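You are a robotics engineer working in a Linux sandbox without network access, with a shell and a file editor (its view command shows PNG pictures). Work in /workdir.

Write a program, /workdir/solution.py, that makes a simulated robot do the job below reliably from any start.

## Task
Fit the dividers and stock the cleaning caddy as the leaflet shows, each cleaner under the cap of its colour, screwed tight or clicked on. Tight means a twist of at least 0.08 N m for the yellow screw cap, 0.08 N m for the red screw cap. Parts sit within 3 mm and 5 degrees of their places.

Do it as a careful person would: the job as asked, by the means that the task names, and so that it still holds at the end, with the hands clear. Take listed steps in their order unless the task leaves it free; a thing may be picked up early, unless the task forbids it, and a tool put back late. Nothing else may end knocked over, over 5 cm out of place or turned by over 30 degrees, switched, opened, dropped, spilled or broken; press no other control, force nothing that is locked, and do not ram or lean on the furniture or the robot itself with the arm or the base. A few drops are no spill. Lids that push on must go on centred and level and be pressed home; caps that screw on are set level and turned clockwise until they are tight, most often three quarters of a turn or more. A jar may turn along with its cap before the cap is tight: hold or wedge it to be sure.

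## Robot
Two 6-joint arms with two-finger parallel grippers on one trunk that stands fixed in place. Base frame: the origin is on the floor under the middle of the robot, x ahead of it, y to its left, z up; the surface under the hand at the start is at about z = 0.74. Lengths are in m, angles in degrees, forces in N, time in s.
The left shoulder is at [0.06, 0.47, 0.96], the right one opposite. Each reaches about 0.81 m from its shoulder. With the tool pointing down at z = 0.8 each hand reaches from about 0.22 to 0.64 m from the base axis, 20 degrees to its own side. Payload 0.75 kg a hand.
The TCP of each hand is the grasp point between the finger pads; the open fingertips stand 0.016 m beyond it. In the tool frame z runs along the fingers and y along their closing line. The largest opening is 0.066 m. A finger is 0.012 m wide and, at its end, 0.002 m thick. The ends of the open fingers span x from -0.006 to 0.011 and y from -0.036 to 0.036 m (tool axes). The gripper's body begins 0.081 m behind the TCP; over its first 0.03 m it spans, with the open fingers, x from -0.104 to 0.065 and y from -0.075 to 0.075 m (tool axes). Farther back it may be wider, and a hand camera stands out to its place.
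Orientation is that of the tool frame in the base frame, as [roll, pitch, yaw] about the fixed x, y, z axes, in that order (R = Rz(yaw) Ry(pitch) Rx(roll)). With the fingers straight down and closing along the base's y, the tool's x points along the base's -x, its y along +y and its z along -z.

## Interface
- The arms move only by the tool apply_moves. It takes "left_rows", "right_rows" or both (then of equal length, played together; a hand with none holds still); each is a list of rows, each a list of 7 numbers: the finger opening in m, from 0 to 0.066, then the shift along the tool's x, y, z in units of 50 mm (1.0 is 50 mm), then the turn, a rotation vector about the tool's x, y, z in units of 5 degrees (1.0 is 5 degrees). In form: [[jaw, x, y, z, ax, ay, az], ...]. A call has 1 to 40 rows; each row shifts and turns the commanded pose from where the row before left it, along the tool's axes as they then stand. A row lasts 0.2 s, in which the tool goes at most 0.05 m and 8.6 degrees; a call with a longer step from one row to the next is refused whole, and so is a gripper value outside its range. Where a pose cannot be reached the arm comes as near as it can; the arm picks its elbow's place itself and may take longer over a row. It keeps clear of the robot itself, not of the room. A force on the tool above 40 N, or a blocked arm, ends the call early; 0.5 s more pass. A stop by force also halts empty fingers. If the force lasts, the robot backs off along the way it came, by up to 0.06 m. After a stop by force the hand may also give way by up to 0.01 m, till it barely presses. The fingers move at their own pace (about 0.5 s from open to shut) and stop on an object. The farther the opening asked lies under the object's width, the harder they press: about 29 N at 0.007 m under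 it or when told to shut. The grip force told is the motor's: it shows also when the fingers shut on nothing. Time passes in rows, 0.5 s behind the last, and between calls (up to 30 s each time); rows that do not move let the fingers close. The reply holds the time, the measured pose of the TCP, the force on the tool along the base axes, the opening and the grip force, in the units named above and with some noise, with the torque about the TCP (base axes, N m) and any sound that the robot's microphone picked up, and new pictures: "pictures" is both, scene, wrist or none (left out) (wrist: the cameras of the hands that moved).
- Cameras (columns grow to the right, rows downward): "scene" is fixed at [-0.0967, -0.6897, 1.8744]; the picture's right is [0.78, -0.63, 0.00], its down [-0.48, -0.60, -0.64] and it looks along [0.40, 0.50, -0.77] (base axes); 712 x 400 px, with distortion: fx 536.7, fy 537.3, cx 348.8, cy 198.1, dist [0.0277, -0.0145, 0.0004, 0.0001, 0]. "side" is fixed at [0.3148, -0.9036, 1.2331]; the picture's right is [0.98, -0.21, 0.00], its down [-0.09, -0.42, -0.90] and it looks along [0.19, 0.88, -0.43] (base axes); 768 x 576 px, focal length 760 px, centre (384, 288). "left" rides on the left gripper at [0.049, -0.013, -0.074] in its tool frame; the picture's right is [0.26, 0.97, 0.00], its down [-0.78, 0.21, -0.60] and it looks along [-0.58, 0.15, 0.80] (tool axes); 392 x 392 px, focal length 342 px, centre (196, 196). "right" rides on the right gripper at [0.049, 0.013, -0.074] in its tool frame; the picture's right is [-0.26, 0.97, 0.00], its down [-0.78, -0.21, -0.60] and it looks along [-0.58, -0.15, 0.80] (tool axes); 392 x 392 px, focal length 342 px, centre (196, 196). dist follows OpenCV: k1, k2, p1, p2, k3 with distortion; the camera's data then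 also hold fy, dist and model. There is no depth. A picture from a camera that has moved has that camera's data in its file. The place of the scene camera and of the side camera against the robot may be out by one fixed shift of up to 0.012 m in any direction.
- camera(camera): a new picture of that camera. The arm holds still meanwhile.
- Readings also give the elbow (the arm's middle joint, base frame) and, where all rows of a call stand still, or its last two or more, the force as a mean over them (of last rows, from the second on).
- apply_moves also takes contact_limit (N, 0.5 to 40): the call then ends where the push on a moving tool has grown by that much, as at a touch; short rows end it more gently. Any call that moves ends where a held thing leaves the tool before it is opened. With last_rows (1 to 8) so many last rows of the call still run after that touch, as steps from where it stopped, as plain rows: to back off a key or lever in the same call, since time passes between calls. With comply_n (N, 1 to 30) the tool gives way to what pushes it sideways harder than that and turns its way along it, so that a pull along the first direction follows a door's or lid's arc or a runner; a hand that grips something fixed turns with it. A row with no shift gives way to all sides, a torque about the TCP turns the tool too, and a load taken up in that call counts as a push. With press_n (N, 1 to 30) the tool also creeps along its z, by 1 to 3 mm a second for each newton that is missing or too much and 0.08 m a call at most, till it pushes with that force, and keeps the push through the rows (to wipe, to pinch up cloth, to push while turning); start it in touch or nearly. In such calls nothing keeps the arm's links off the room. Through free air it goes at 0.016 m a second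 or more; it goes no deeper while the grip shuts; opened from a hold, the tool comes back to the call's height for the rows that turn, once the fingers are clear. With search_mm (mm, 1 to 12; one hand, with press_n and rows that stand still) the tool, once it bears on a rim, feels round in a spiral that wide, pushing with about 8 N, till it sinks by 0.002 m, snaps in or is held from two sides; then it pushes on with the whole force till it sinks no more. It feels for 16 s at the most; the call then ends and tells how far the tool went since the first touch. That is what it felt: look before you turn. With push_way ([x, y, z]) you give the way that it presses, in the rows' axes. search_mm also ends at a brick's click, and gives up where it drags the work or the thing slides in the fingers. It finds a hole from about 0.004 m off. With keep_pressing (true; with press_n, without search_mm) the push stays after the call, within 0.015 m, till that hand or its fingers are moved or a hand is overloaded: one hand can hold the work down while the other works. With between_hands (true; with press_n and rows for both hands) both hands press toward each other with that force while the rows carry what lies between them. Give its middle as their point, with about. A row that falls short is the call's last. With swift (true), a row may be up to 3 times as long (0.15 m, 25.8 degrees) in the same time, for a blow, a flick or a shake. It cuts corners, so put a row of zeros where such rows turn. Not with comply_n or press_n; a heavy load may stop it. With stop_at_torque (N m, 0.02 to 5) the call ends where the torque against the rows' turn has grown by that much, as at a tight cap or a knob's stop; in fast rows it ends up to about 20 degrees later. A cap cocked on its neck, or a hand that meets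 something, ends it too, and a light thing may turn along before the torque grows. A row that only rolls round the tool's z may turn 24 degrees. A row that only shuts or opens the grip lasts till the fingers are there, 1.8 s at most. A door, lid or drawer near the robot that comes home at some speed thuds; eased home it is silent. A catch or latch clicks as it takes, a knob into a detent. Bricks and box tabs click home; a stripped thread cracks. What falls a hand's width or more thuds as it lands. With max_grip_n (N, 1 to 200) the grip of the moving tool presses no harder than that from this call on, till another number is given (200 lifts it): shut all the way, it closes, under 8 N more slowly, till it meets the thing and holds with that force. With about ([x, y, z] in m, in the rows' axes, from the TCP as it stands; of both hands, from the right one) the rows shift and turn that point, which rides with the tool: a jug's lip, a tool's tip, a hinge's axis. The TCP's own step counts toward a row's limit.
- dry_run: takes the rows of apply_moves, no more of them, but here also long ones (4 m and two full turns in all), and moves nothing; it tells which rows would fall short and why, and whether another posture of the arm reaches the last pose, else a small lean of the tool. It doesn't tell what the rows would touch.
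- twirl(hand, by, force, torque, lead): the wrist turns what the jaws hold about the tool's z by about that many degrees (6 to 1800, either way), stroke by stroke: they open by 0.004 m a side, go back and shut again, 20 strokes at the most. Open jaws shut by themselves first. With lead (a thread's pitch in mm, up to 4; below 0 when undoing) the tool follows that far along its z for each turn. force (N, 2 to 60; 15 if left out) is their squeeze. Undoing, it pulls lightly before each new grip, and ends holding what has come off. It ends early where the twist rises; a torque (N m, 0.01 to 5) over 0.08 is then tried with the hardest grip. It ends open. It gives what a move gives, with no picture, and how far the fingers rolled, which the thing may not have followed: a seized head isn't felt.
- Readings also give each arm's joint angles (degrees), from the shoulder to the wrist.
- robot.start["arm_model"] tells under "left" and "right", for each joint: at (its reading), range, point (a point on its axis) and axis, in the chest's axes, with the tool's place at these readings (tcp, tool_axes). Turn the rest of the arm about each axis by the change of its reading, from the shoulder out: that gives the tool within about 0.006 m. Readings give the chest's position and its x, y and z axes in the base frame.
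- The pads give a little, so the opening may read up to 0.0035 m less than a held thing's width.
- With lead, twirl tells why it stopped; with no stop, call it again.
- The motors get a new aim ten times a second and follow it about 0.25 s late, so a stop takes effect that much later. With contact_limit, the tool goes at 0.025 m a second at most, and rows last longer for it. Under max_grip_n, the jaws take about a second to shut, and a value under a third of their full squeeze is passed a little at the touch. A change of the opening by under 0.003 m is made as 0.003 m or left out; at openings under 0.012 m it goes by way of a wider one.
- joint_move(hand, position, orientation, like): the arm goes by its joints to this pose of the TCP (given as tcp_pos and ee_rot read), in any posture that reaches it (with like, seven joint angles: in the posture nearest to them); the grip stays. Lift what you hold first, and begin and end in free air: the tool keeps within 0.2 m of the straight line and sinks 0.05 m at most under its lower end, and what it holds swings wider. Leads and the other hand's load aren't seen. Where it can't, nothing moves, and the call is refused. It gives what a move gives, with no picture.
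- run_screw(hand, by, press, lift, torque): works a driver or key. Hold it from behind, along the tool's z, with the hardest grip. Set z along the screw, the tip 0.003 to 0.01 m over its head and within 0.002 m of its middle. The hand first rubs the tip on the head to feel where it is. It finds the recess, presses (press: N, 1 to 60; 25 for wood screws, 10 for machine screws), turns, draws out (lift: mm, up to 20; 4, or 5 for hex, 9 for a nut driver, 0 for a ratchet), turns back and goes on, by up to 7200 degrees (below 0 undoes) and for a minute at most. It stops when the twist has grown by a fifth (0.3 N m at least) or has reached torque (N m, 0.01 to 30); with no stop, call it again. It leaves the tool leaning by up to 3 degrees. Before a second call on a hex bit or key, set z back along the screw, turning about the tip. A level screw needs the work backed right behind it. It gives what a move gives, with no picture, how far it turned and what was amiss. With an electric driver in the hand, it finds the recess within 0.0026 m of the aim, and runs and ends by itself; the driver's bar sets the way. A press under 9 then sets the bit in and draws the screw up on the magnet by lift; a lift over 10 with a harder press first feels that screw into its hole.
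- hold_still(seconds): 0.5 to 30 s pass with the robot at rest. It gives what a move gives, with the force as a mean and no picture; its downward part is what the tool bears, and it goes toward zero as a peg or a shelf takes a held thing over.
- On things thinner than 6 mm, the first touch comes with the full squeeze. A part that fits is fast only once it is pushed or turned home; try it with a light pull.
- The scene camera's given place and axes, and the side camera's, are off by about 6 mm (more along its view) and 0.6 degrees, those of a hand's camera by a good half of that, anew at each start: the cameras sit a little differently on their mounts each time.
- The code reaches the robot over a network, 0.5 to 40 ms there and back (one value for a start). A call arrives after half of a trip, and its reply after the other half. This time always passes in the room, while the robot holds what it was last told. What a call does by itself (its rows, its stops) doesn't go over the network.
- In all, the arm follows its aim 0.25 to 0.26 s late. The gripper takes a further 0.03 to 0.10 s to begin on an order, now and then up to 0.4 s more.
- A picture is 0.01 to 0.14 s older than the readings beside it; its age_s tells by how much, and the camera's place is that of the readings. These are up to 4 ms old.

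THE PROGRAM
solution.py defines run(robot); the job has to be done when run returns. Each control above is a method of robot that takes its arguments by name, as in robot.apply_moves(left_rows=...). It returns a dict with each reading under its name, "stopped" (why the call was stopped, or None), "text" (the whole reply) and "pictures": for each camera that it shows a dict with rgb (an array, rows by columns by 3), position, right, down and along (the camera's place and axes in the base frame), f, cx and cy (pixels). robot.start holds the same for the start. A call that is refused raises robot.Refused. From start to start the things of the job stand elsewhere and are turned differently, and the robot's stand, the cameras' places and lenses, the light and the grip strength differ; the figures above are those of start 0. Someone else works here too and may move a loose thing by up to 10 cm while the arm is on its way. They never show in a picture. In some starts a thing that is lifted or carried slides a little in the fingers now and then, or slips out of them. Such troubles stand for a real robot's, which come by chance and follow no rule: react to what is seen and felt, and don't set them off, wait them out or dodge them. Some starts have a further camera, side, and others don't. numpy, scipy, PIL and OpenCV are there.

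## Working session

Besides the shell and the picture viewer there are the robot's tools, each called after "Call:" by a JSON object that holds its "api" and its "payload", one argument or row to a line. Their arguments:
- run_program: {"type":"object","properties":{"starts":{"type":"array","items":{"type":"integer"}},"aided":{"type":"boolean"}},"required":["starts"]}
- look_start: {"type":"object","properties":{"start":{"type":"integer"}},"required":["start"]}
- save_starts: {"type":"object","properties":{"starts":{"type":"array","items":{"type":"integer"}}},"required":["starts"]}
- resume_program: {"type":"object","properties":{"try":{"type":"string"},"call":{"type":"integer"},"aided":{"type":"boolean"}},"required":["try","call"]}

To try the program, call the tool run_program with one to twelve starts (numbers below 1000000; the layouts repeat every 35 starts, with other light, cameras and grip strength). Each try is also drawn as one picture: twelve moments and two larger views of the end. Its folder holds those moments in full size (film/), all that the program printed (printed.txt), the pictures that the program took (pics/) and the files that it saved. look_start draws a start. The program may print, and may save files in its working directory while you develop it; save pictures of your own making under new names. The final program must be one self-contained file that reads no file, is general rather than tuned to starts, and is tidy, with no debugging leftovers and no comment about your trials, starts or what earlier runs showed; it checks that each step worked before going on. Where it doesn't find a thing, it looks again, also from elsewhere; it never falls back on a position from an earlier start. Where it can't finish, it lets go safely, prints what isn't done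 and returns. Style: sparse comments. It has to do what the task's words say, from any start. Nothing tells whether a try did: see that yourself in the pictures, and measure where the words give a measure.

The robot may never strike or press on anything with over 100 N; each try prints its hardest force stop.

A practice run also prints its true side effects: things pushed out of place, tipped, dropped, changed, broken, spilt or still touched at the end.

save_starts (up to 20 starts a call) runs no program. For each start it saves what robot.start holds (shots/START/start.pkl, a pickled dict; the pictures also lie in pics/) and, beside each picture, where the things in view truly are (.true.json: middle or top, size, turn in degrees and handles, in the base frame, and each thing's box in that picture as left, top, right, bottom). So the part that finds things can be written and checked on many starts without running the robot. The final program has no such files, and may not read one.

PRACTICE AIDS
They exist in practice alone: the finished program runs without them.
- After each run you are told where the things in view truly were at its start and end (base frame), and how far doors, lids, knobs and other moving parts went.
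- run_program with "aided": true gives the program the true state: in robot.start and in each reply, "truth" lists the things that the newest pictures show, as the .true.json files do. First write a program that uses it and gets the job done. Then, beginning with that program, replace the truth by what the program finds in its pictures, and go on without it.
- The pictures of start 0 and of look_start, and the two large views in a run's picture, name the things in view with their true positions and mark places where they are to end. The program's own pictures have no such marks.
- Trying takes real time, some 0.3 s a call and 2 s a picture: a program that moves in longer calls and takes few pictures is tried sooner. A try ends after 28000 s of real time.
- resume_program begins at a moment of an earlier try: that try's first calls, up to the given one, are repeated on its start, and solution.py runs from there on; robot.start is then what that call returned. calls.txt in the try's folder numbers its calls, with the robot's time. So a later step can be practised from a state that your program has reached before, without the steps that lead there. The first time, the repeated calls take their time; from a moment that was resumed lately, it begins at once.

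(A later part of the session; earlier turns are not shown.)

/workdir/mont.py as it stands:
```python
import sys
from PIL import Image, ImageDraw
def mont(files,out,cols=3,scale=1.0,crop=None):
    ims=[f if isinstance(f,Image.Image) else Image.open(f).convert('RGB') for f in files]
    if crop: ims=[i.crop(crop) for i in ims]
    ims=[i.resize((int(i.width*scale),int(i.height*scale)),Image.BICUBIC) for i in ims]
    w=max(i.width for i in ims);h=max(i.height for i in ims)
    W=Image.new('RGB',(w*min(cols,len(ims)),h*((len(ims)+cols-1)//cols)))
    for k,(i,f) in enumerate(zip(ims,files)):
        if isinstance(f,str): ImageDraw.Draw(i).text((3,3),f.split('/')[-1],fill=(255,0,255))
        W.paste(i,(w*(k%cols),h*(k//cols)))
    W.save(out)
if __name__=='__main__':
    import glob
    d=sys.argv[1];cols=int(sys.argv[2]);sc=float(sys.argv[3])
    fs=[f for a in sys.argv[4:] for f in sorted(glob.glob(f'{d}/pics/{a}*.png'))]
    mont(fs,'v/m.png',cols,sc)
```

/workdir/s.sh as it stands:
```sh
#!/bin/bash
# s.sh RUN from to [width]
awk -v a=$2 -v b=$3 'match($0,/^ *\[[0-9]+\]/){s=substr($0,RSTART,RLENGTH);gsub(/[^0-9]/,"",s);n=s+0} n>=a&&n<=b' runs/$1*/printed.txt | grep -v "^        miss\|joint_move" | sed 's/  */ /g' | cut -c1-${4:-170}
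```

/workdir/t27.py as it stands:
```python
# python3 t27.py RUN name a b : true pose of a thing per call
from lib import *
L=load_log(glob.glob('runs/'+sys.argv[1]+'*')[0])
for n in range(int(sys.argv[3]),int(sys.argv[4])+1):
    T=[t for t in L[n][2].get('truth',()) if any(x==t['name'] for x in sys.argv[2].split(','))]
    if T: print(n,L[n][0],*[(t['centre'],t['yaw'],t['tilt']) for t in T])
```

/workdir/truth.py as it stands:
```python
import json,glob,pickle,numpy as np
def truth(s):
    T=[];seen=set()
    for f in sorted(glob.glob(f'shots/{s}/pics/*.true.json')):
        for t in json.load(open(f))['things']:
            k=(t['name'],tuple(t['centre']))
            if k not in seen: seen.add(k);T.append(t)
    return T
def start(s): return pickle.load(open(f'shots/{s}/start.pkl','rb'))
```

```bash
cd /workdir && python3 t27.py 030_start50 "blue can,blue spray cap,cleaning caddy,caddy" 480 570; ls runs | tail -8; cat lib.py
```

```text
480 camera ([0.292, 0.016, 0.771], -93.0, 0) ([0.328, 0.016, 0.807], -90.0, 0) ([0.328, 0.016, 0.86], -91.0, 0)
481 camera ([0.292, 0.016, 0.771], -93.0, 0) ([0.328, 0.016, 0.807], -90.0, 0) ([0.328, 0.016, 0.86], -91.0, 0)
482 camera ([0.292, 0.016, 0.771], -93.0, 0) ([0.328, 0.016, 0.807], -90.0, 0) ([0.328, 0.016, 0.86], -91.0, 0)
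483 apply_moves ([0.292, 0.016, 0.771], -93.0, 0) ([0.328, 0.016, 0.807], -90.0, 0) ([0.328, 0.016, 0.86], -91.0, 0)
484 apply_moves ([0.292, 0.016, 0.771], -93.0, 0) ([0.328, 0.016, 0.807], -90.0, 0) ([0.328, 0.016, 0.86], -91.0, 0)
485 camera ([0.292, 0.016, 0.771], -93.0, 0) ([0.328, 0.016, 0.807], -90.0, 0) ([0.328, 0.016, 0.86], -91.0, 0)
486 apply_moves ([0.292, 0.016, 0.771], -93.0, 0) ([0.328, 0.016, 0.807], -90.0, 0) ([0.328, 0.016, 0.86], -91.0, 0)
487 apply_moves ([0.292, 0.016, 0.771], -93.0, 0) ([0.328, 0.016, 0.807], -90.0, 0) ([0.328, 0.016, 0.86], -91.0, 0)
488 apply_moves ([0.292, 0.016, 0.771], -93.0, 0) ([0.329, 0.016, 0.807], -90.0, 0) ([0.329, 0.016, 0.86], -91.0, 0)
489 apply_moves ([0.292, 0.016, 0.771], -93.0, 0) ([0.329, 0.016, 0.813], -90.0, 0) ([0.329, 0.016, 0.866], -91.0, 0)
490 apply_moves ([0.292, 0.016, 0.771], -93.0, 0) ([0.329, 0.016, 0.813], -90.0, 0) ([0.329, 0.016, 0.866], -91.0, 0)
491 apply_moves ([0.292, 0.016, 0.771], -93.0, 0) ([0.324, 0.012, 0.816], -91.0, 0) ([0.325, 0.012, 0.869], -91.0, 0)
492 camera ([0.292, 0.016, 0.771], -93.0, 0) ([0.324, 0.012, 0.816], -91.0, 0) ([0.325, 0.012, 0.869], -91.0, 0)
493 camera ([0.292, 0.016, 0.771], -93.0, 0) ([0.324, 0.012, 0.816], -91.0, 0) ([0.324, 0.012, 0.869], -91.0, 0)
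494 apply_moves ([0.292, 0.016, 0.771], -93.0, 0) ([0.326, 0.014, 0.815], -91.0, 1) ([0.327, 0.014, 0.868], -91.0, 1)
495 camera ([0.292, 0.016, 0.771], -93.0, 0) ([0.326, 0.014, 0.815], -91.0, 1) ([0.327, 0.014, 0.868], -91.0, 1)
496 camera ([0.292, 0.016, 0.771], -93.0, 0) ([0.326, 0.014, 0.815], -91.0, 1) ([0.327, 0.014, 0.868], -91.0, 1)
497 apply_moves ([0.292, 0.016, 0.771], -93.0, 0) ([0.326, 0.016, 0.808], -91.0, 2) ([0.327, 0.015, 0.861], -91.0, 2)
498 apply_moves ([0.292, 0.016, 0.771], -93.0, 0) ([0.324, 0.017, 0.807], -91.0, 0) ([0.324, 0.017, 0.86], -91.0, 0)
499 apply_moves ([0.292, 0.016, 0.771], -93.0, 0) ([0.324, 0.017, 0.807], -91.0, 0) ([0.324, 0.017, 0.86], -91.0, 0)
500 apply_moves ([0.292, 0.016, 0.771], -93.0, 0) ([0.324, 0.017, 0.807], -91.0, 0) ([0.324, 0.017, 0.86], -91.0, 0)
501 camera ([0.292, 0.016, 0.771], -93.0, 0) ([0.324, 0.017, 0.807], -91.0, 0) ([0.324, 0.017, 0.86], -91.0, 0)
502 camera ([0.292, 0.016, 0.771], -93.0, 0) ([0.324, 0.017, 0.807], -91.0, 0) ([0.324, 0.017, 0.86], -91.0, 0)
503 apply_moves ([0.292, 0.016, 0.771], -93.0, 0) ([0.324, 0.017, 0.807], -91.0, 0) ([0.324, 0.017, 0.86], -91.0, 0)
504 camera ([0.292, 0.016, 0.771], -93.0, 0) ([0.324, 0.017, 0.807], -91.0, 0) ([0.324, 0.017, 0.86], -91.0, 0)
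505 apply_moves ([0.292, 0.016, 0.771], -93.0, 0) ([0.324, 0.017, 0.807], -91.0, 0) ([0.324, 0.017, 0.86], -91.0, 0)
506 apply_moves ([0.292, 0.016, 0.771], -93.0, 0) ([0.324, 0.017, 0.807], -91.0, 0) ([0.324, 0.017, 0.86], -91.0, 0)
507 apply_moves ([0.292, 0.016, 0.771], -93.0, 0) ([0.324, 0.017, 0.807], -91.0, 0) ([0.324, 0.017, 0.86], -91.0, 0)
508 apply_moves ([0.292, 0.016, 0.771], -93.0, 0) ([0.324, 0.017, 0.812], -91.0, 0) ([0.324, 0.016, 0.865], -91.0, 0)
509 apply_moves ([0.292, 0.016, 0.771], -93.0, 0) ([0.325, 0.016, 0.813], -91.0, 0) ([0.325, 0.016, 0.866], -91.0, 0)
510 apply_moves ([0.292, 0.016, 0.771], -93.0, 0) ([0.327, 0.012, 0.816], -91.0, 0) ([0.327, 0.012, 0.869], -91.0, 0)
511 camera ([0.292, 0.016, 0.771], -93.0, 0) ([0.327, 0.012, 0.816], -91.0, 0) ([0.327, 0.012, 0.869], -91.0, 0)
512 camera ([0.292, 0.016, 0.771], -93.0, 0) ([0.327, 0.012, 0.816], -91.0, 0) ([0.327, 0.012, 0.869], -91.0, 0)
513 apply_moves ([0.292, 0.016, 0.771], -93.0, 0) ([0.326, 0.014, 0.816], -91.0, 1) ([0.327, 0.013, 0.869], -92.0, 1)
514 camera ([0.292, 0.016, 0.771], -93.0, 0) ([0.326, 0.014, 0.816], -91.0, 1) ([0.327, 0.013, 0.869], -92.0, 1)
515 camera ([0.292, 0.016, 0.771], -93.0, 0) ([0.326, 0.014, 0.816], -91.0, 1) ([0.327, 0.013, 0.869], -92.0, 1)
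516 apply_moves ([0.292, 0.016, 0.771], -93.0, 0) ([0.326, 0.015, 0.808], -91.0, 2) ([0.327, 0.014, 0.861], -92.0, 2)
517 apply_moves ([0.292, 0.016, 0.771], -93.0, 0) ([0.325, 0.016, 0.807], -91.0, 0) ([0.325, 0.016, 0.86], -92.0, 0)
518 apply_moves ([0.292, 0.016, 0.771], -93.0, 0) ([0.325, 0.016, 0.807], -91.0, 0) ([0.325, 0.016, 0.86], -92.0, 0)
519 apply_moves ([0.292, 0.016, 0.771], -93.0, 0) ([0.325, 0.016, 0.807], -91.0, 0) ([0.325, 0.016, 0.86], -92.0, 0)
520 camera ([0.292, 0.016, 0.771], -93.0, 0) ([0.325, 0.016, 0.807], -91.0, 0) ([0.325, 0.016, 0.86], -92.0, 0)
521 camera ([0.292, 0.016, 0.771], -93.0, 0) ([0.325, 0.016, 0.807], -91.0, 0) ([0.325, 0.016, 0.86], -92.0, 0)
522 apply_moves ([0.292, 0.016, 0.771], -93.0, 0) ([0.325, 0.016, 0.807], -91.0, 0) ([0.325, 0.016, 0.86], -92.0, 0)
523 camera ([0.292, 0.016, 0.771], -93.0, 0) ([0.325, 0.016, 0.807], -91.0, 0) ([0.325, 0.016, 0.86], -92.0, 0)
524 apply_moves ([0.292, 0.016, 0.771], -93.0, 0) ([0.325, 0.016, 0.807], -91.0, 0) ([0.325, 0.016, 0.86], -92.0, 0)
525 apply_moves ([0.292, 0.016, 0.771], -93.0, 0) ([0.325, 0.016, 0.807], -91.0, 0) ([0.325, 0.016, 0.86], -92.0, 0)
526 apply_moves ([0.292, 0.016, 0.771], -93.0, 0) ([0.325, 0.016, 0.807], -91.0, 0) ([0.325, 0.016, 0.86], -92.0, 0)
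527 apply_moves ([0.292, 0.016, 0.771], -93.0, 0) ([0.325, 0.015, 0.812], -91.0, 0) ([0.325, 0.015, 0.865], -92.0, 0)
528 apply_moves ([0.292, 0.016, 0.771], -93.0, 0) ([0.325, 0.015, 0.813], -91.0, 0) ([0.325, 0.015, 0.866], -92.0, 0)
529 apply_moves ([0.292, 0.016, 0.771], -93.0, 0) ([0.327, 0.012, 0.816], -91.0, 1) ([0.328, 0.013, 0.87], -91.0, 1)
530 camera ([0.292, 0.016, 0.771], -93.0, 0) ([0.327, 0.012, 0.816], -91.0, 1) ([0.328, 0.013, 0.87], -91.0, 1)
531 camera ([0.292, 0.016, 0.771], -93.0, 0) ([0.327, 0.012, 0.816], -91.0, 1) ([0.328, 0.013, 0.87], -91.0, 1)
532 apply_moves ([0.292, 0.016, 0.771], -93.0, 0) ([0.327, 0.015, 0.815], -93.0, 2) ([0.327, 0.013, 0.868], -93.0, 2)
533 camera ([0.292, 0.016, 0.771], -93.0, 0) ([0.327, 0.015, 0.815], -93.0, 2) ([0.327, 0.013, 0.868], -93.0, 2)
534 camera ([0.292, 0.016, 0.771], -93.0, 0) ([0.327, 0.015, 0.815], -93.0, 2) ([0.327, 0.013, 0.868], -93.0, 2)
535 apply_moves ([0.292, 0.016, 0.771], -93.0, 0) ([0.325, 0.017, 0.808], -93.0, 2) ([0.326, 0.015, 0.861], -93.0, 2)
536 apply_moves ([0.292, 0.016, 0.771], -93.0, 0) ([0.324, 0.019, 0.807], -93.0, 0) ([0.324, 0.019, 0.86], -93.0, 0)
537 apply_moves ([0.292, 0.016, 0.771], -93.0, 0) ([0.324, 0.019, 0.807], -93.0, 0) ([0.324, 0.019, 0.86], -93.0, 0)
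538 apply_moves ([0.292, 0.016, 0.771], -93.0, 0) ([0.324, 0.019, 0.807], -93.0, 0) ([0.324, 0.019, 0.86], -93.0, 0)
539 camera ([0.292, 0.016, 0.771], -93.0, 0) ([0.324, 0.019, 0.807], -93.0, 0) ([0.324, 0.019, 0.86], -93.0, 0)
540 camera ([0.292, 0.016, 0.771], -93.0, 0) ([0.324, 0.019, 0.807], -93.0, 0) ([0.324, 0.019, 0.86], -93.0, 0)
541 apply_moves ([0.292, 0.016, 0.771], -93.0, 0) ([0.324, 0.019, 0.807], -93.0, 0) ([0.324, 0.019, 0.86], -93.0, 0)
542 camera ([0.292, 0.016, 0.771], -93.0, 0) ([0.324, 0.019, 0.807], -93.0, 0) ([0.324, 0.019, 0.86], -93.0, 0)
543 apply_moves ([0.292, 0.016, 0.771], -93.0, 0) ([0.324, 0.019, 0.807], -93.0, 0) ([0.324, 0.019, 0.86], -93.0, 0)
544 apply_moves ([0.292, 0.016, 0.771], -93.0, 0) ([0.324, 0.019, 0.807], -93.0, 0) ([0.324, 0.019, 0.86], -93.0, 0)
545 apply_moves ([0.292, 0.016, 0.771], -93.0, 0) ([0.324, 0.018, 0.807], -93.0, 1) ([0.323, 0.018, 0.86], -93.0, 1)
546 apply_moves ([0.292, 0.016, 0.771], -93.0, 0) ([0.324, 0.018, 0.812], -93.0, 1) ([0.323, 0.018, 0.866], -93.0, 1)
547 apply_moves ([0.292, 0.016, 0.771], -93.0, 0) ([0.324, 0.018, 0.813], -93.0, 1) ([0.324, 0.017, 0.866], -93.0, 1)
548 apply_moves ([0.292, 0.016, 0.771], -93.0, 0) ([0.328, 0.013, 0.815], -93.0, 1) ([0.327, 0.013, 0.869], -94.0, 1)
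549 camera ([0.292, 0.016, 0.771], -93.0, 0) ([0.328, 0.013, 0.815], -93.0, 1) ([0.327, 0.013, 0.869], -94.0, 1)
550 camera ([0.292, 0.016, 0.771], -93.0, 0) ([0.328, 0.013, 0.815], -93.0, 1) ([0.327, 0.012, 0.869], -94.0, 1)
551 apply_moves ([0.292, 0.016, 0.771], -93.0, 0) ([0.326, 0.014, 0.815], -92.0, 1) ([0.327, 0.013, 0.868], -93.0, 1)
552 camera ([0.292, 0.016, 0.771], -93.0, 0) ([0.326, 0.014, 0.815], -92.0, 1) ([0.327, 0.013, 0.868], -93.0, 1)
553 camera ([0.292, 0.016, 0.771], -93.0, 0) ([0.327, 0.015, 0.815], -92.0, 1) ([0.327, 0.013, 0.868], -93.0, 1)
554 apply_moves ([0.292, 0.016, 0.771], -93.0, 0) ([0.325, 0.016, 0.808], -91.0, 2) ([0.326, 0.014, 0.861], -92.0, 2)
555 apply_moves ([0.292, 0.016, 0.771], -93.0, 0) ([0.326, 0.015, 0.816], -91.0, 2) ([0.327, 0.014, 0.869], -92.0, 2)
556 camera ([0.292, 0.016, 0.771], -93.0, 0) ([0.326, 0.015, 0.816], -91.0, 2) ([0.327, 0.014, 0.869], -92.0, 2)
557 camera ([0.292, 0.016, 0.771], -93.0, 0) ([0.326, 0.015, 0.816], -91.0, 2) ([0.327, 0.014, 0.869], -92.0, 2)
558 apply_moves ([0.292, 0.016, 0.771], -93.0, 0) ([0.325, 0.016, 0.808], -91.0, 2) ([0.326, 0.014, 0.861], -92.0, 2)
559 apply_moves ([0.292, 0.016, 0.771], -93.0, 0) ([0.325, 0.015, 0.813], -91.0, 2) ([0.326, 0.013, 0.866], -92.0, 2)
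560 camera ([0.292, 0.016, 0.771], -93.0, 0) ([0.325, 0.015, 0.813], -91.0, 2) ([0.326, 0.013, 0.866], -92.0, 2)
561 camera ([0.292, 0.016, 0.771], -93.0, 0) ([0.325, 0.015, 0.813], -91.0, 2) ([0.326, 0.013, 0.866], -92.0, 2)
562 apply_moves ([0.292, 0.016, 0.771], -93.0, 0) ([0.326, 0.016, 0.808], -91.0, 2) ([0.327, 0.014, 0.861], -92.0, 2)
563 apply_moves ([0.292, 0.016, 0.771], -93.0, 0) ([0.325, 0.017, 0.807], -91.0, 0) ([0.325, 0.017, 0.86], -92.0, 0)
564 apply_moves ([0.292, 0.016, 0.771], -93.0, 0) ([0.325, 0.017, 0.807], -91.0, 0) ([0.325, 0.017, 0.86], -92.0, 0)
565 apply_moves ([0.292, 0.016, 0.771], -93.0, 0) ([0.325, 0.017, 0.807], -91.0, 0) ([0.325, 0.017, 0.86], -92.0, 0)
566 camera ([0.292, 0.016, 0.771], -93.0, 0) ([0.325, 0.017, 0.807], -91.0, 0) ([0.325, 0.017, 0.86], -92.0, 0)
567 camera ([0.292, 0.016, 0.771], -93.0, 0) ([0.325, 0.017, 0.807], -91.0, 0) ([0.325, 0.017, 0.86], -92.0, 0)
568 camera ([0.292, 0.016, 0.771], -93.0, 0) ([0.325, 0.017, 0.807], -91.0, 0) ([0.325, 0.017, 0.86], -92.0, 0)
569 apply_moves ([0.292, 0.016, 0.771], -93.0, 0) ([0.325, 0.017, 0.807], -91.0, 0) ([0.325, 0.017, 0.86], -92.0, 0)
570 apply_moves ([0.292, 0.016, 0.771], -93.0, 0) ([0.325, 0.017, 0.807], -91.0, 0) ([0.325, 0.017, 0.86], -92.0, 0)
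024_start25
025_start25
026_start27
027_start43
028_start43
029_start43
030_start46
030_start50
import glob,pickle,time,sys
import os
for _f in sorted(glob.glob('/workdir/'+os.environ.get('SRC','src')+'/*.py')): exec(compile(open(_f).read(),_f,'exec'))
import truth as TR
from PIL import Image
from mont import mont
np.set_printoptions(suppress=True,linewidth=200,formatter={'float':lambda x:'%6.2f'%x})
U=np.repeat([MM,DEG],3)
def tname(n):
    w=n.split()
    if n=='cleaning caddy': return 'caddy'
    if w[-1] in('cap','lid'): return w[0]+' cap'
    return n
def true_pose(things,thing):
    c=[t for t in things if thing.name.startswith(tname(t['name']))]
    if not c: return None
    t=min(c,key=lambda t:np.linalg.norm(np.array(t['centre'])-thing.centre()))
    return t
def errs(sc,things):
    for th in sc.known():
        t=true_pose(things,th)
        if t is None: continue
        per={'caddy':np.pi,'divider':np.pi,'bottle':np.pi/2}.get(th.kind)
        print('   %-16s'%th.name,(th.centre()-t['centre'])/MM,'%5.1f'%(wrap(heading(th.where())-t['yaw']*DEG,per)/DEG if per else 0),'sd',np.sqrt(np.diag(sc.belief.P)[th.slots])/U)
def overlay(sc,arm,pic,scale=1.5,things=None):
    im=cv2.resize(pic.rgb,None,fx=scale,fy=scale,interpolation=cv2.INTER_CUBIC);C=arm.camera.where()
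    arm.fingers.solids=finger_shapes(round(arm.width,4),True)
    for th in (things or sc.known())+[arm.fingers]:
        if th.pose is None: continue
        o=Outline(pic,th,inv(C)@th.where(),sc.pieces(C,th))
        if len(o.uv)==0: continue
        off,w=o.search(pic,3);good=((abs(off)<1.1)&(w>.08)).any(1)
        for uv,g in zip(o.uv,good): cv2.circle(im,tuple(int(x) for x in ((uv+.5)*scale-.5)*8),8,(255,0,255) if g else (0,255,255),-1,8,3)
    return Image.fromarray(im)
class Replay:
    Refused=KeyError
    def __init__(s,L): s.L=L;s.start=L[0][2];s.n=0
    def __getattr__(s,name):
        def f(**kw):
            s.n+=1;assert s.L[s.n][0]==name,(s.n,name,s.L[s.n][0]);return s.L[s.n][2]
        return f
def load_log(d): return sum((pickle.load(open(f,'rb')) for f in sorted(glob.glob(d+'/log*.pkl'))),[])
def truth_of(L):
    T={}
    for _,_,r in L:
        for t in r.get('truth',()): T[(t['name'],round(t['centre'][0],2) if t['name']=='short divider' else 0)]=t
    return list(T.values())
class _U(pickle.Unpickler):
    def persistent_load(s,n): return globals().get(n)
def load_ck(path): return _U(open('/workdir/runs/'+path,'rb')).load()
```

```bash
cd /workdir && cat ov.py; python3 ov.py 030_start50 3 1 485 492 493 511 530 531
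```

```text
import sys,glob
from mont import mont
d=glob.glob('runs/'+sys.argv[1]+'*')[0];cols=int(sys.argv[2]);sc=float(sys.argv[3])
fs=[]
for a in sys.argv[4:]:
    if '-' in a:
        lo,hi=map(int,a.split('-'));fs+=[f for f in sorted(glob.glob(d+'/ov/*.jpg')) if lo<=int(f.split('/')[-1][:3])<=hi]
    else: fs+=glob.glob(f'{d}/ov/{int(a):03d}*.jpg')
mont(fs,'v/m.png',cols,sc)
```

View /workdir/v/m.png

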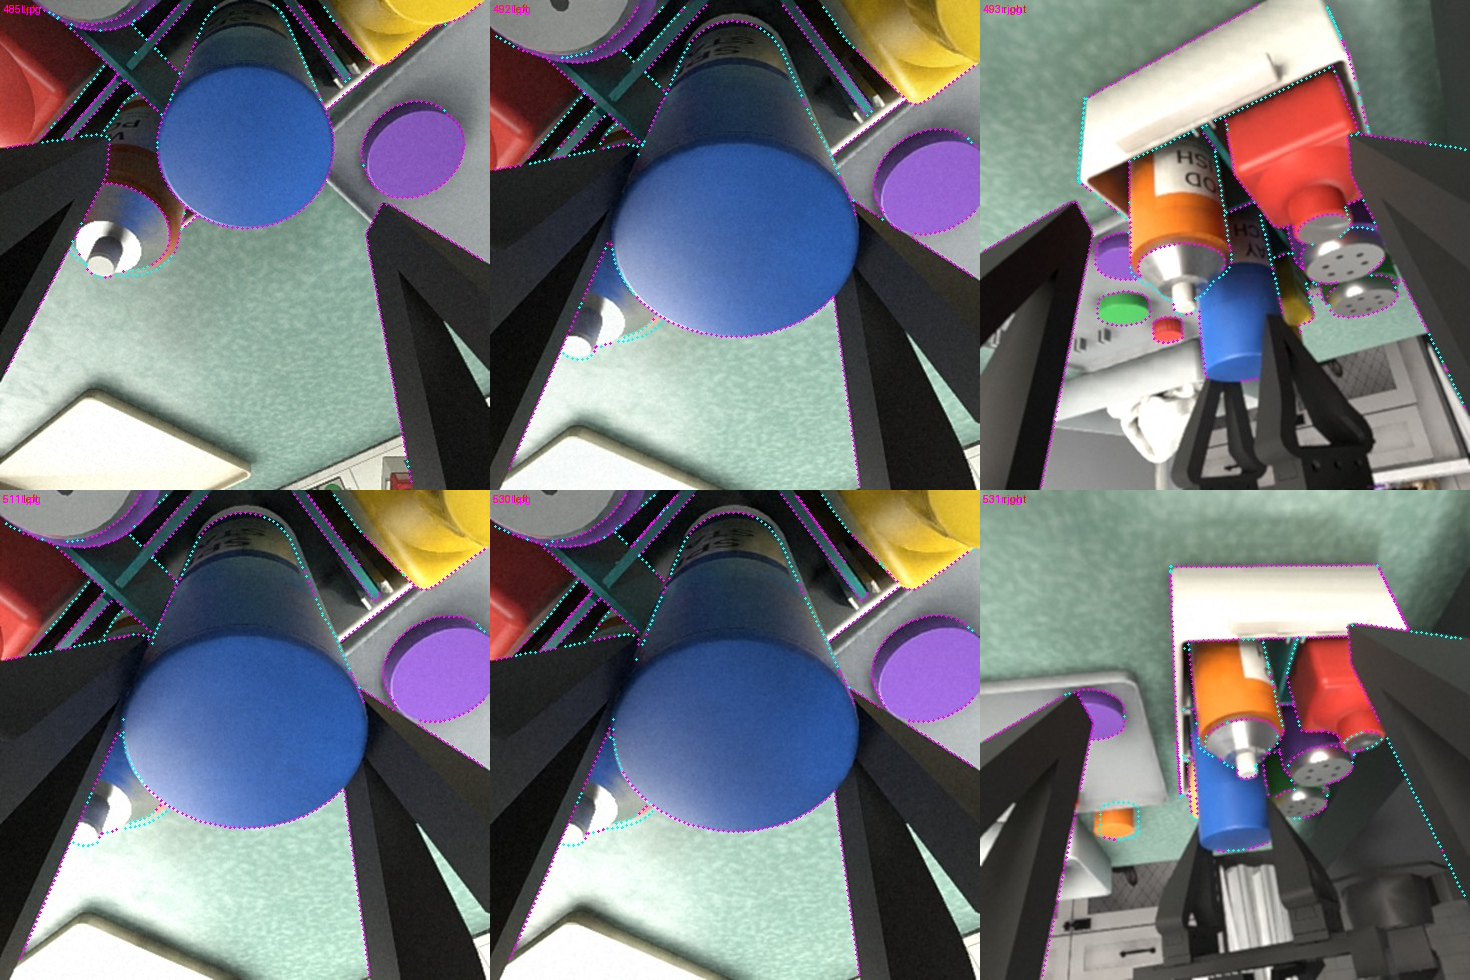

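```bash
cd /workdir && cat rec.py shadow.py; (OMP_NUM_THREADS=1 nohup python3 rec.py 030_start50 src_030 > v/rec50.txt 2>&1 &) ; (OMP_NUM_THREADS=1 nohup python3 rec.py 030_start46 src_030 > v/rec46.txt 2>&1 &) ; cat dry.py
```

```text
# python3 rec.py RUN SRCDIR : replay an aided run with the code that made it, and record the belief operations -> runs/RUN/ops.pkl
import glob,sys,pickle,io,contextlib
for _f in sorted(glob.glob(sys.argv[2]+'/*.py')): exec(compile(open(_f).read(),_f,'exec'))
exec(open('devrun.py').read());SAVE=False
_l=open('lib.py').read();exec(_l[_l.index('class Replay'):_l.index('def truth_of')])
d=glob.glob('runs/'+sys.argv[1]+'*')[0];L=load_log(d)
R=Replay(L);job=Job(Logged(R));ops=[];depth=[0]
nm=lambda x:None if x is None else x.name
def wrap_(cls,name,rec):
    f=getattr(cls,name)
    def g(s,*a,**k):
        top=depth[0]==0;depth[0]+=1
        flags=({a_.name:nm(a_.held) for a_ in job.arms},[t.name for t in job.things if t.fast],{t.name:t.seat for t in job.things})
        try: return f(s,*a,**k)
        finally:
            depth[0]-=1
            if top: ops.append((name,R.n,flags,rec(s,*a,**k)))
    setattr(cls,name,g)
wrap_(Body,'call',lambda s,*a,**k:())
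wrap_(Search,'survey',lambda s:())
wrap_(Scene,'observe',lambda s,arm,pic,things,first:(arm.name,[t.name for t in first]))
wrap_(Node,'slide',lambda s,k:(s.name,k))
wrap_(Search,'study',lambda s,arm,pic,wanted:(arm.name,[t.name for t in wanted]))
wrap_(Search,'read_label',lambda s,arm,pic:(arm.name,))
wrap_(Node,'loosen',lambda s,sig:(s.name,sig))
wrap_(Node,'hand_to',lambda s,p:(s.name,nm(p)))
wrap_(Node,'put',lambda s,pose,sig,parent=None:(s.name,pose,sig,nm(parent)))
wrap_(Handling,'stand',lambda s,t,z,sig:(t.name,z,sig))
_sq=Handling.squared
def squared(s,thing,tool,point):
    if sys._getframe(1).f_code.co_name=='pick': ops.append(('squared',R.n,None,(thing.name,point)))
    return _sq(s,thing,tool,point)
Handling.squared=squared
try:
    with contextlib.redirect_stdout(io.StringIO()): job.work()
except (AssertionError,IndexError) as e: print('diverged',e)
print(R.n,'of',len(L),'calls',len(ops),'ops');pickle.dump(ops,open(d+'/ops.pkl','wb'))
# python3 shadow.py RUN [upto] [pics a-b] : feed a recorded run's pictures to the present src, and score the estimates against the truth
from lib import *
import io,contextlib,os
from PIL import ImageDraw
d=glob.glob('runs/'+sys.argv[1]+'*')[0];L=load_log(d);ops=pickle.load(open(d+'/ops.pkl','rb'))
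upto=int(sys.argv[2]) if len(sys.argv)>2 else 1e9
if os.environ.get('PATCH'): exec(open(os.environ['PATCH']).read())
job=Job(Replay(L));N={x.name:x for x in job.things+list(job.arms)+[job.rack]};N[None]=None
out=open(f'v/shadow_{sys.argv[1]}{os.environ.get("TAG","")}.txt','w');T={};E=[];t0=time.time();os.makedirs('v/ov',exist_ok=True)
def true_of(th,things):
    c=[t for t in things if th.name.startswith(tname(t['name']))]
    return np.array(min(c,key=lambda t:norm(np.array(t['centre'])-th.centre()))['centre']) if c else None
for name,n,flags,a in ops:
    if name=='look': name='observe'
    if n>upto: break
    if flags:
        for arm in job.arms: arm.held=N[flags[0][arm.name]]
        for t in job.things: t.fast=t.name in flags[1];t.seat=flags[2][t.name]
    with contextlib.redirect_stdout(out):
        if name=='survey': job.survey()
        elif name=='call':
            for arm in job.arms: arm.sense(L[n][2])
        elif name in('observe','study','read_label'):
            arm=N[a[0]];pic=Picture(L[n][2]['pictures'][arm.name],arm.gains)
            if name=='read_label': job.read_label(arm,pic);continue
            def shoot(arm): arm.took(pic);return pic
            job.shoot=shoot;first=[N[x] for x in a[1]]
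            sh=job.look(arm,first) if name=='observe' else job.study(arm,shoot(arm),first)
            if os.environ.get('OV') and n in map(int,os.environ['OV'].split()):
                im=overlay(job,arm,pic,1.25);ImageDraw.Draw(im).text((3,3),str(n),fill=(255,0,0));im.save(f'v/ov/{n}.png')
            now=L[n][2].get('truth',());c=true_of(job.caddy,now)
            line=[]
            for th in job.known():
                host=job.host(th)
                if th is job.caddy or (th.parent is None) or (th.fast and th in job.dividers): continue
                a_,b_=true_of(th,now),true_of(host,now)
                if a_ is None or b_ is None or norm((a_-b_)[:2])>0.13: continue
                e=(th.centre()-host.centre()-a_+b_)/MM;focus=th in first
                E.append((n,th.name,th.parent in job.arms,focus,e,arm.name))
                if norm(e[:2])>2.2 or abs(e[2])>3: line.append(f'{th.name}{"*"*focus} {e.round(1).tolist()}')
            print(n,arm.name[0],' '.join(f"{t.name[:2]}{t.name.split()[-1][:3]}:{v:.2f}" for t,v in sh.items()),'ERR '+'; '.join(line) if line else '')
        elif name=='loosen': N[a[0]].loosen(ADAPT(name,N[a[0]],a[1]) if 'ADAPT' in globals() else a[1])
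        elif name=='slide': N[a[0]].slide(a[1])
        elif name=='hand_to': N[a[0]].hand_to(N[a[1]])
        elif name=='put':
            N[a[0]].put(a[1],ADAPT(name,N[a[0]],a[2]) if 'ADAPT' in globals() else a[2],N[a[3]])
        elif name=='stand': job.stand(N[a[0]],a[1],a[2])
        elif name=='squared': th=N[a[0]];th.pose=inv(job.squared(th,inv(th.pose),a[1]))
for label,sel in (('held div',lambda e:e[2] and 'div' in e[1]),('held cleaner',lambda e:e[2] and 'div' not in e[1] and 'cap' not in e[1]),('held cap',lambda e:e[2] and 'cap' in e[1]),('resting cleaner',lambda e:not e[2] and 'div' not in e[1] and 'cap' not in e[1]),('resting cap',lambda e:not e[2] and 'cap' in e[1])):
    x=np.array([norm(e[4][:2]) for e in E if sel(e) and (e[5]=='right' or not e[2])] or [0])
    print('%-16s n %4d  median %.1f  p90 %.1f  max %.1f  >2.5: %d'%(label,len(x),np.median(x),np.percentile(x,90),x.max(),(x>2.5).sum()))
out.close();print('refits',open(out.name).read().count('refit'),'%.0fs'%(time.time()-t0))
# python3 dry.py starts... : the whole job on perfect kinematics and sight; reports near misses
from lib import *
import io,contextlib,collections
class Fake:
    Refused=KeyError
class Dry(Job):
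    def survey(s):
        T=TR.truth(s.n);T=list(T.values()) if isinstance(T,dict) else T;shorts=sorted([t for t in T if t['name'].startswith('short')],key=lambda t:-t['centre'][0])
        for th in s.things:
            t=shorts[int(th.name[-1])-1] if th.name.startswith('short') else [t for t in T if tname(t['name'])==th.name][0]
            th.pose=standing(*t['centre'][:2],t['foot_top_z'][0],t['yaw']*DEG)
        s.label_known=True;s.rack.pose=standing(*s.dividers[1].pose[:3,3],np.pi/2)
        for k in range(4): s.travel({arm:s.overview(arm,*SURVEY[arm.name][k]) for arm in s.arms})
    def follow(s,paths,free=True):
        who=[f for f in (sys._getframe(k).f_code.co_name for k in (1,2,3))]
        n=max(map(len,paths.values()));s.rows+=n+3
        for k in range(n):
            for arm,path in paths.items(): arm.q=path[min(k,len(path)-1)];arm.read=arm.chain(arm.q)[0];arm.width=arm.width if arm.held else arm.jaw
            for arm in paths:
                o=s.other(arm);pts=carry(arm.where(),np.vstack([hand_skin(round(arm.width,3)),s.load_skin(arm,0.01)]));loc=carry(inv(o.where()),pts)
                d=min(x.distance(loc) for x in finger_shapes(round(o.width,3),False)+GRIPPER)
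                if d<0.015: s.notes[(s.step,'ARM',arm.name,*who)]=min(round(d*1e3),s.notes.get((s.step,'ARM',arm.name,*who),99))
                if 'travel' in who or who[0]=='fetch_caddy':
                    d=s.room(pts,s.load_of(arm))
                    if d<0.004 and 'centre' not in s.step: s.notes[(s.step,'THING',arm.name,*who)]=min(round(d*1e3),s.notes.get((s.step,'THING',arm.name,*who),99))
        for arm in paths:
            if norm(arm.where()[:3,3]-s.home(arm)[:3,3])<0.01 and who[1] in('bring','post'): s.notes[(s.step,'HOME',arm.name,*who)]=0
    def take_aim(s,arm): pass
    def shoot(s,arm): s.shots+=1
    def observe(s,arm,pic,things,focus):
        for t in s.things: t.doubted=False
        return {t:1 for t in s.things}
    def seek(s,arm,thing): s.travel({arm:s.overview(arm,*thing.centre()[:2])});s.observe(0,0,0,0)
    def slide_tray(s,shift):
        for t in [t for t in s.loose(s.caps) if t.pose[2,3]>.742]: t.pose=frame(shift)@t.pose
        Job.slide_tray(s,shift)
    def pick(s,arm,thing,grip,lift): s.w=grip.width;Job.pick(s,arm,thing,grip,lift)
    def jaws(s,arm,opening,**k): arm.jaw=min(opening,OPEN);arm.width=arm.jaw or s.w
    def press(s,*a): s.heard='snap';Job.press(s,*a)
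    def call(s,control,**k):
        s.left.width=0.043;s.move(s.left,s.left.where()@frame(R=about(2,STROKE)));return {'stopped':'torque asked'}
    def attempt(s,step,thing): s.step=step.__name__+' '+thing.name;return Job.attempt(s,step,thing)
import lib;lib.tr=lambda *a:None
for n in map(int,sys.argv[1:]):
    r=Fake();r.start=TR.start(n);job=Dry(r);job.n=n;job.notes={};job.rows=job.shots=0;t0=time.time();out=io.StringIO()
    with contextlib.redirect_stdout(out): undone=job.work()
    open(f'v/dry{n}.txt','w').write(out.getvalue())
    print(n,undone[:1],'rows',job.rows,'shots',job.shots,'%.0fs'%(time.time()-t0),[l for l in out.getvalue().split('\n') if 'trouble' in l][:3])
    for k,v in job.notes.items(): print('    ',*k,v)
```

```bash
cd /workdir && ./s.sh 030_start46 160 200 190; echo; ./s.sh 030_start50 130 160 190
```

```text
[160] 212s 5 l [0.3384, 0.0797, 0.8004] w0.0018 g32.8 F[-4.4, 3.4, 0.3] 
 [161] left sees caddy:0.99 long_divid:1.00
 [162] right sees caddy:0.97 short_divi:0.94 long_divid:0.95 short_divi:0.96
 off [ -0.04 0.38 4.73 -0.17 -0.40 0.14]
[163] 213s 1 l [0.3384, 0.0785, 0.8] w0.013 g0.0 F[-3.2, 3.2, 1.2] 
[164] 214s 4 l [0.339, 0.0779, 0.8517] w0.013 g0.0 F[1.0, -1.0, -2.6] 
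[165] 216s 1 l [0.3392, 0.0776, 0.8531] w0.0659 g0.0 F[3.9, -4.0, -1.3] 
 [166] left sees caddy:1.00 short_divi:1.00 long_divid:0.91 short_divi:1.00
 [167] right sees caddy:0.96 short_divi:0.93 long_divid:0.88 short_divi:0.85
 END off [ -0.45 0.32 0.32 0.49 -0.26 0.01]
=== fit_divider short divider 2 True call 167 t 215.8
grip yellow bottle [ 0.00 0.00 75.00] cost 38 [-180.00 20.07 -90.82]
[168] 220s 12 r [0.545, -0.4585, 0.8929] w0.0655 g0.0 F[-4.7, 1.2, 0.4] 
 [169] right sees purple_cap:0.76 blue_cap:0.87 yellow_bot:0.99 red_bottle:0.98 caddy:1.00 green_shak:0.92 orange_can:0.92 blue_can:0.90 purple_sha:1.00
[170] 221s 2 r [0.5437, -0.458, 0.8782] w0.0655 g0.1 F[0.3, -0.4, 2.0] 
[171] 223s 7 r [0.5439, -0.4576, 0.8275] w0.0655 g0.0 F[0.4, -0.4, 1.1] 
[172] 224s 1 r [0.544, -0.4575, 0.8272] w0.0518 g33.1 F[0.7, -0.7, 6.3] 
[173] 225s 3 r [0.5428, -0.4578, 0.8544] w0.0518 g32.5 F[0.7, 0.1, -6.2] 
[174] 230s 11 l [0.3263, 0.3113, 0.9278] w0.0659 g0.1 F[3.0, -0.9, -0.2] 
 post az 93 dip 33 dist 0.33
[175] 237s 32 r [0.3319, 0.1161, 0.9073] w0.0518 g32.8 F[1.8, 0.2, -1.6] 
 [176] left sees yellow_cap:1.00 purple_cap:1.00 yellow_bot:0.86 caddy:0.87 short_divi:0.93
 [177] right sees yellow_cap:1.00 yellow_bot:0.60
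[178] 242s 10 l [0.299, 0.3417, 0.9984] w0.0659 g0.1 F[-3.1, 1.4, -1.4] 
[179] 244s 18 r [0.3186, -0.0259, 0.8851] w0.0518 g32.2 F[-3.4, -4.3, -3.3] stopped in row 8 (right hand): the arm was blocked; the commanded pose is now the measured one ['stopped in row 8 
trouble: stopped on the way: stopped in row 8 (right hand): the arm was blocked; the commanded pose is now the measured one
 TRUE yellow bottle [0.323, -0.034, 0.856] yaw=-110.0 tilt=1 foot_top_z=[0.8, 0.913]
 TRUE yellow screw cap [0.48, 0.162, 0.753] yaw=-84.0 tilt=0 foot_top_z=[0.744, 0.763]
[181] 245s 1 l [0.2992, 0.3421, 0.9983] w0.0659 g0.1 F[-0.3, 0.4, -0.3] 
[182] 246s 2 l [0.296, 0.3438, 1.0306] w0.0659 g0.1 F[0.1, 0.1, -2.3] 
[184] 247s 1 l [0.2956, 0.3438, 1.0308] w0.0659 g0.1 F[-0.2, -0.6, -0.1] 
[185] 248s 3 r [0.3181, -0.0208, 0.9173] w0.0518 g32.6 F[0.0, 1.1, -5.2] 
[187] 251s 6 l [0.4502, 0.2098, 1.0235] w0.0659 g0.1 F[-4.8, 3.0, -2.5] 
 [188] left sees yellow_cap:0.72 red_cap:0.97 orange_cap:1.00 green_cap:0.95 purple_cap:0.93 blue_cap:0.89 blue_can:0.73 caddy:0.23
[189] 255s 13 r [0.3011, -0.3195, 1.0001] w0.0518 g32.6 F[4.4, 2.3, -1.9] 
[190] 256s 7 l [0.37, 0.1068, 0.996] w0.0659 g0.0 F[3.5, -4.4, 0.4] 
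 refit caddy 0.12 -> 0.73 [ 0.25 -1.81 -1.40 0.02 -2.03 2.62]
 [191] left sees yellow_cap:1.00 purple_cap:0.95 blue_cap:1.00 green_cap:0.97 caddy:0.73
[192] 260s 6 l [0.2177, 0.2245, 0.9084] w0.0659 g0.0 F[0.8, -2.8, 0.2] 
 post az 138 dip 32 dist 0.29
[193] 264s 18 r [0.3327, 0.1108, 0.8976] w0.0518 g32.2 F[-4.7, -7.2, -4.1] 
 refit yellow bottle 0.18 -> 0.77 [ 11.52 -1.35 -11.97 8.51 6.64 8.34]
 [194] left sees purple_cap:0.75 blue_cap:1.00 yellow_bot:0.77 caddy:0.53 short_divi:0.93
 [195] right sees yellow_cap:1.00 yellow_bot:0.56
[196] 268s 6 l [0.2998, 0.3413, 0.9967] w0.0659 g0.0 F[-2.4, 2.0, -1.5] 
[197] 272s 14 l [0.434, 0.2613, 0.9229] w0.0659 g0.1 F[-4.2, 1.3, 0.4] 
 post az 61 dip 32 dist 0.32
[198] 273s 3 r [0.3325, 0.0894, 0.8973] w0.0518 g32.7 F[-4.5, -7.5, -3.2] 
 [199] left sees yellow_cap:1.00 purple_cap:1.00 yellow_bot:0.97 caddy:0.97
 [200] right sees yellow_cap:1.00 orange_cap:1.00 caddy:0.89 yellow_bot:0.54
 off [ 0.16 -1.79 -3.79 1.59 -0.53 -0.16]

[130] 158s 4 l [0.3319, 0.0669, 0.8449] w0.0129 g0.1 F[0.5, -1.0, -2.8] 
[131] 159s 1 l [0.3319, 0.0673, 0.8453] w0.0658 g0.1 F[1.3, -0.6, -1.8] 
 [132] left sees caddy:1.00 short_divi:0.94 long_divid:0.93 short_divi:0.88
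 [133] right sees purple_cap:0.94 caddy:0.83 short_divi:0.99 long_divid:0.93 short_divi:0.82
 END off [ -0.81 0.08 -0.31 0.04 -0.11 0.29]
=== fit_divider short divider 2 True call 133 t 158.6
grip yellow bottle [ 0.00 0.00 75.00] cost 39 [179.97 19.94 -90.53]
[134] 163s 12 r [0.4948, -0.4998, 0.8923] w0.0655 g0.1 F[-4.0, 0.9, -0.1] 
 [135] right sees yellow_bot:0.98 red_bottle:0.91 green_shak:0.94 orange_can:0.91 blue_can:0.88 purple_sha:0.98
[136] 164s 2 r [0.4923, -0.5005, 0.8779] w0.0655 g0.1 F[0.6, 0.3, 0.8] 
[137] 166s 7 r [0.4931, -0.5002, 0.8274] w0.0655 g0.0 F[0.4, -0.5, 1.9] 
[138] 167s 1 r [0.4933, -0.5004, 0.827] w0.0522 g33.1 F[1.5, -1.2, 10.0] 
[139] 168s 3 r [0.4935, -0.5007, 0.8558] w0.0518 g32.9 F[-0.5, 0.1, -5.8] 
[140] 173s 11 l [0.3281, 0.2952, 0.9242] w0.0658 g0.0 F[3.8, -1.2, -0.6] 
 post az 93 dip 32 dist 0.33
[141] 181s 33 r [0.3486, 0.0892, 0.8949] w0.0518 g32.5 F[0.3, 0.1, -0.7] 
 [142] left sees yellow_cap:0.94 green_cap:1.00 purple_cap:1.00 yellow_bot:0.95 caddy:0.60 short_divi:0.94
 refit yellow bottle 0.36 -> 0.63 [ -1.47 -3.35 3.15 0.10 1.12 -1.04]
 [143] right sees yellow_cap:1.00 red_cap:1.00 caddy:0.79 yellow_bot:0.63
[144] 185s 6 l [0.2212, 0.2143, 0.896] w0.0658 g0.1 F[0.0, -0.5, 1.7] 
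 post az 138 dip 31 dist 0.29
[145] 185s 1 r [0.3454, 0.0904, 0.9021] w0.0518 g33.2 F[-5.0, -7.8, -4.2] 
 [146] left sees yellow_cap:1.00 yellow_bot:0.81 long_divid:0.86 short_divi:0.87 caddy:0.23
 [147] right sees yellow_cap:1.00 red_cap:1.00 yellow_bot:0.58
 off [ 1.55 -2.11 1.98 -0.14 0.46 -0.20]
[148] 188s 6 r [0.3486, 0.1067, 0.882] w0.0528 g33.2 F[-1.5, -2.4, 30.9] 
 refit yellow bottle 0.31 -> 0.81 [ -3.67 6.62 4.79 -4.14 -2.57 -1.15]
 [149] left sees yellow_cap:1.00 short_divi:0.75 long_divid:0.72 short_divi:0.73 yellow_bot:0.81 caddy:0.34
 [150] right sees yellow_cap:0.96 red_cap:1.00 yellow_bot:0.47
 off [ 12.78 10.17 50.54 -0.66 -5.69 -0.27]
[151] 190s 7 r [0.3534, 0.0934, 0.826] w0.0522 g32.7 F[1.2, -0.1, 16.7] 
[152] 192s 5 r [0.351, 0.0937, 0.8257] w0.0522 g33.2 F[0.9, -0.5, 14.9] 
[153] 194s 5 r [0.3497, 0.0945, 0.826] w0.0522 g32.4 F[1.6, -0.6, 13.9] 
 [154] left sees yellow_cap:1.00 yellow_bot:0.82 caddy:0.29
 [155] right sees yellow_cap:0.88 short_divi:0.71 yellow_bot:0.52
 off [ 2.52 -2.00 -4.45 -0.44 0.50 0.99]
[156] 195s 2 r [0.3495, 0.0951, 0.8253] w0.0522 g33.5 F[3.8, 1.6, 9.0] 
 down [ 3.11 -0.58 1.99 0.28 -0.24 -0.18]
[157] 196s 2 r [0.3483, 0.0935, 0.8265] w0.0522 g32.8 F[-0.9, -3.4, -2.0] 
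 [158] left sees yellow_cap:1.00 yellow_bot:0.88 caddy:0.24
 [159] right sees yellow_cap:0.95 short_divi:0.75 yellow_bot:0.57
 off [ 1.31 -5.27 -3.15 -2.03 0.33 0.67]
[160] 198s 2 r [0.3485, 0.0943, 0.8252] w0.0522 g33.3 F[5.4, 4.8, 4.5] 
```

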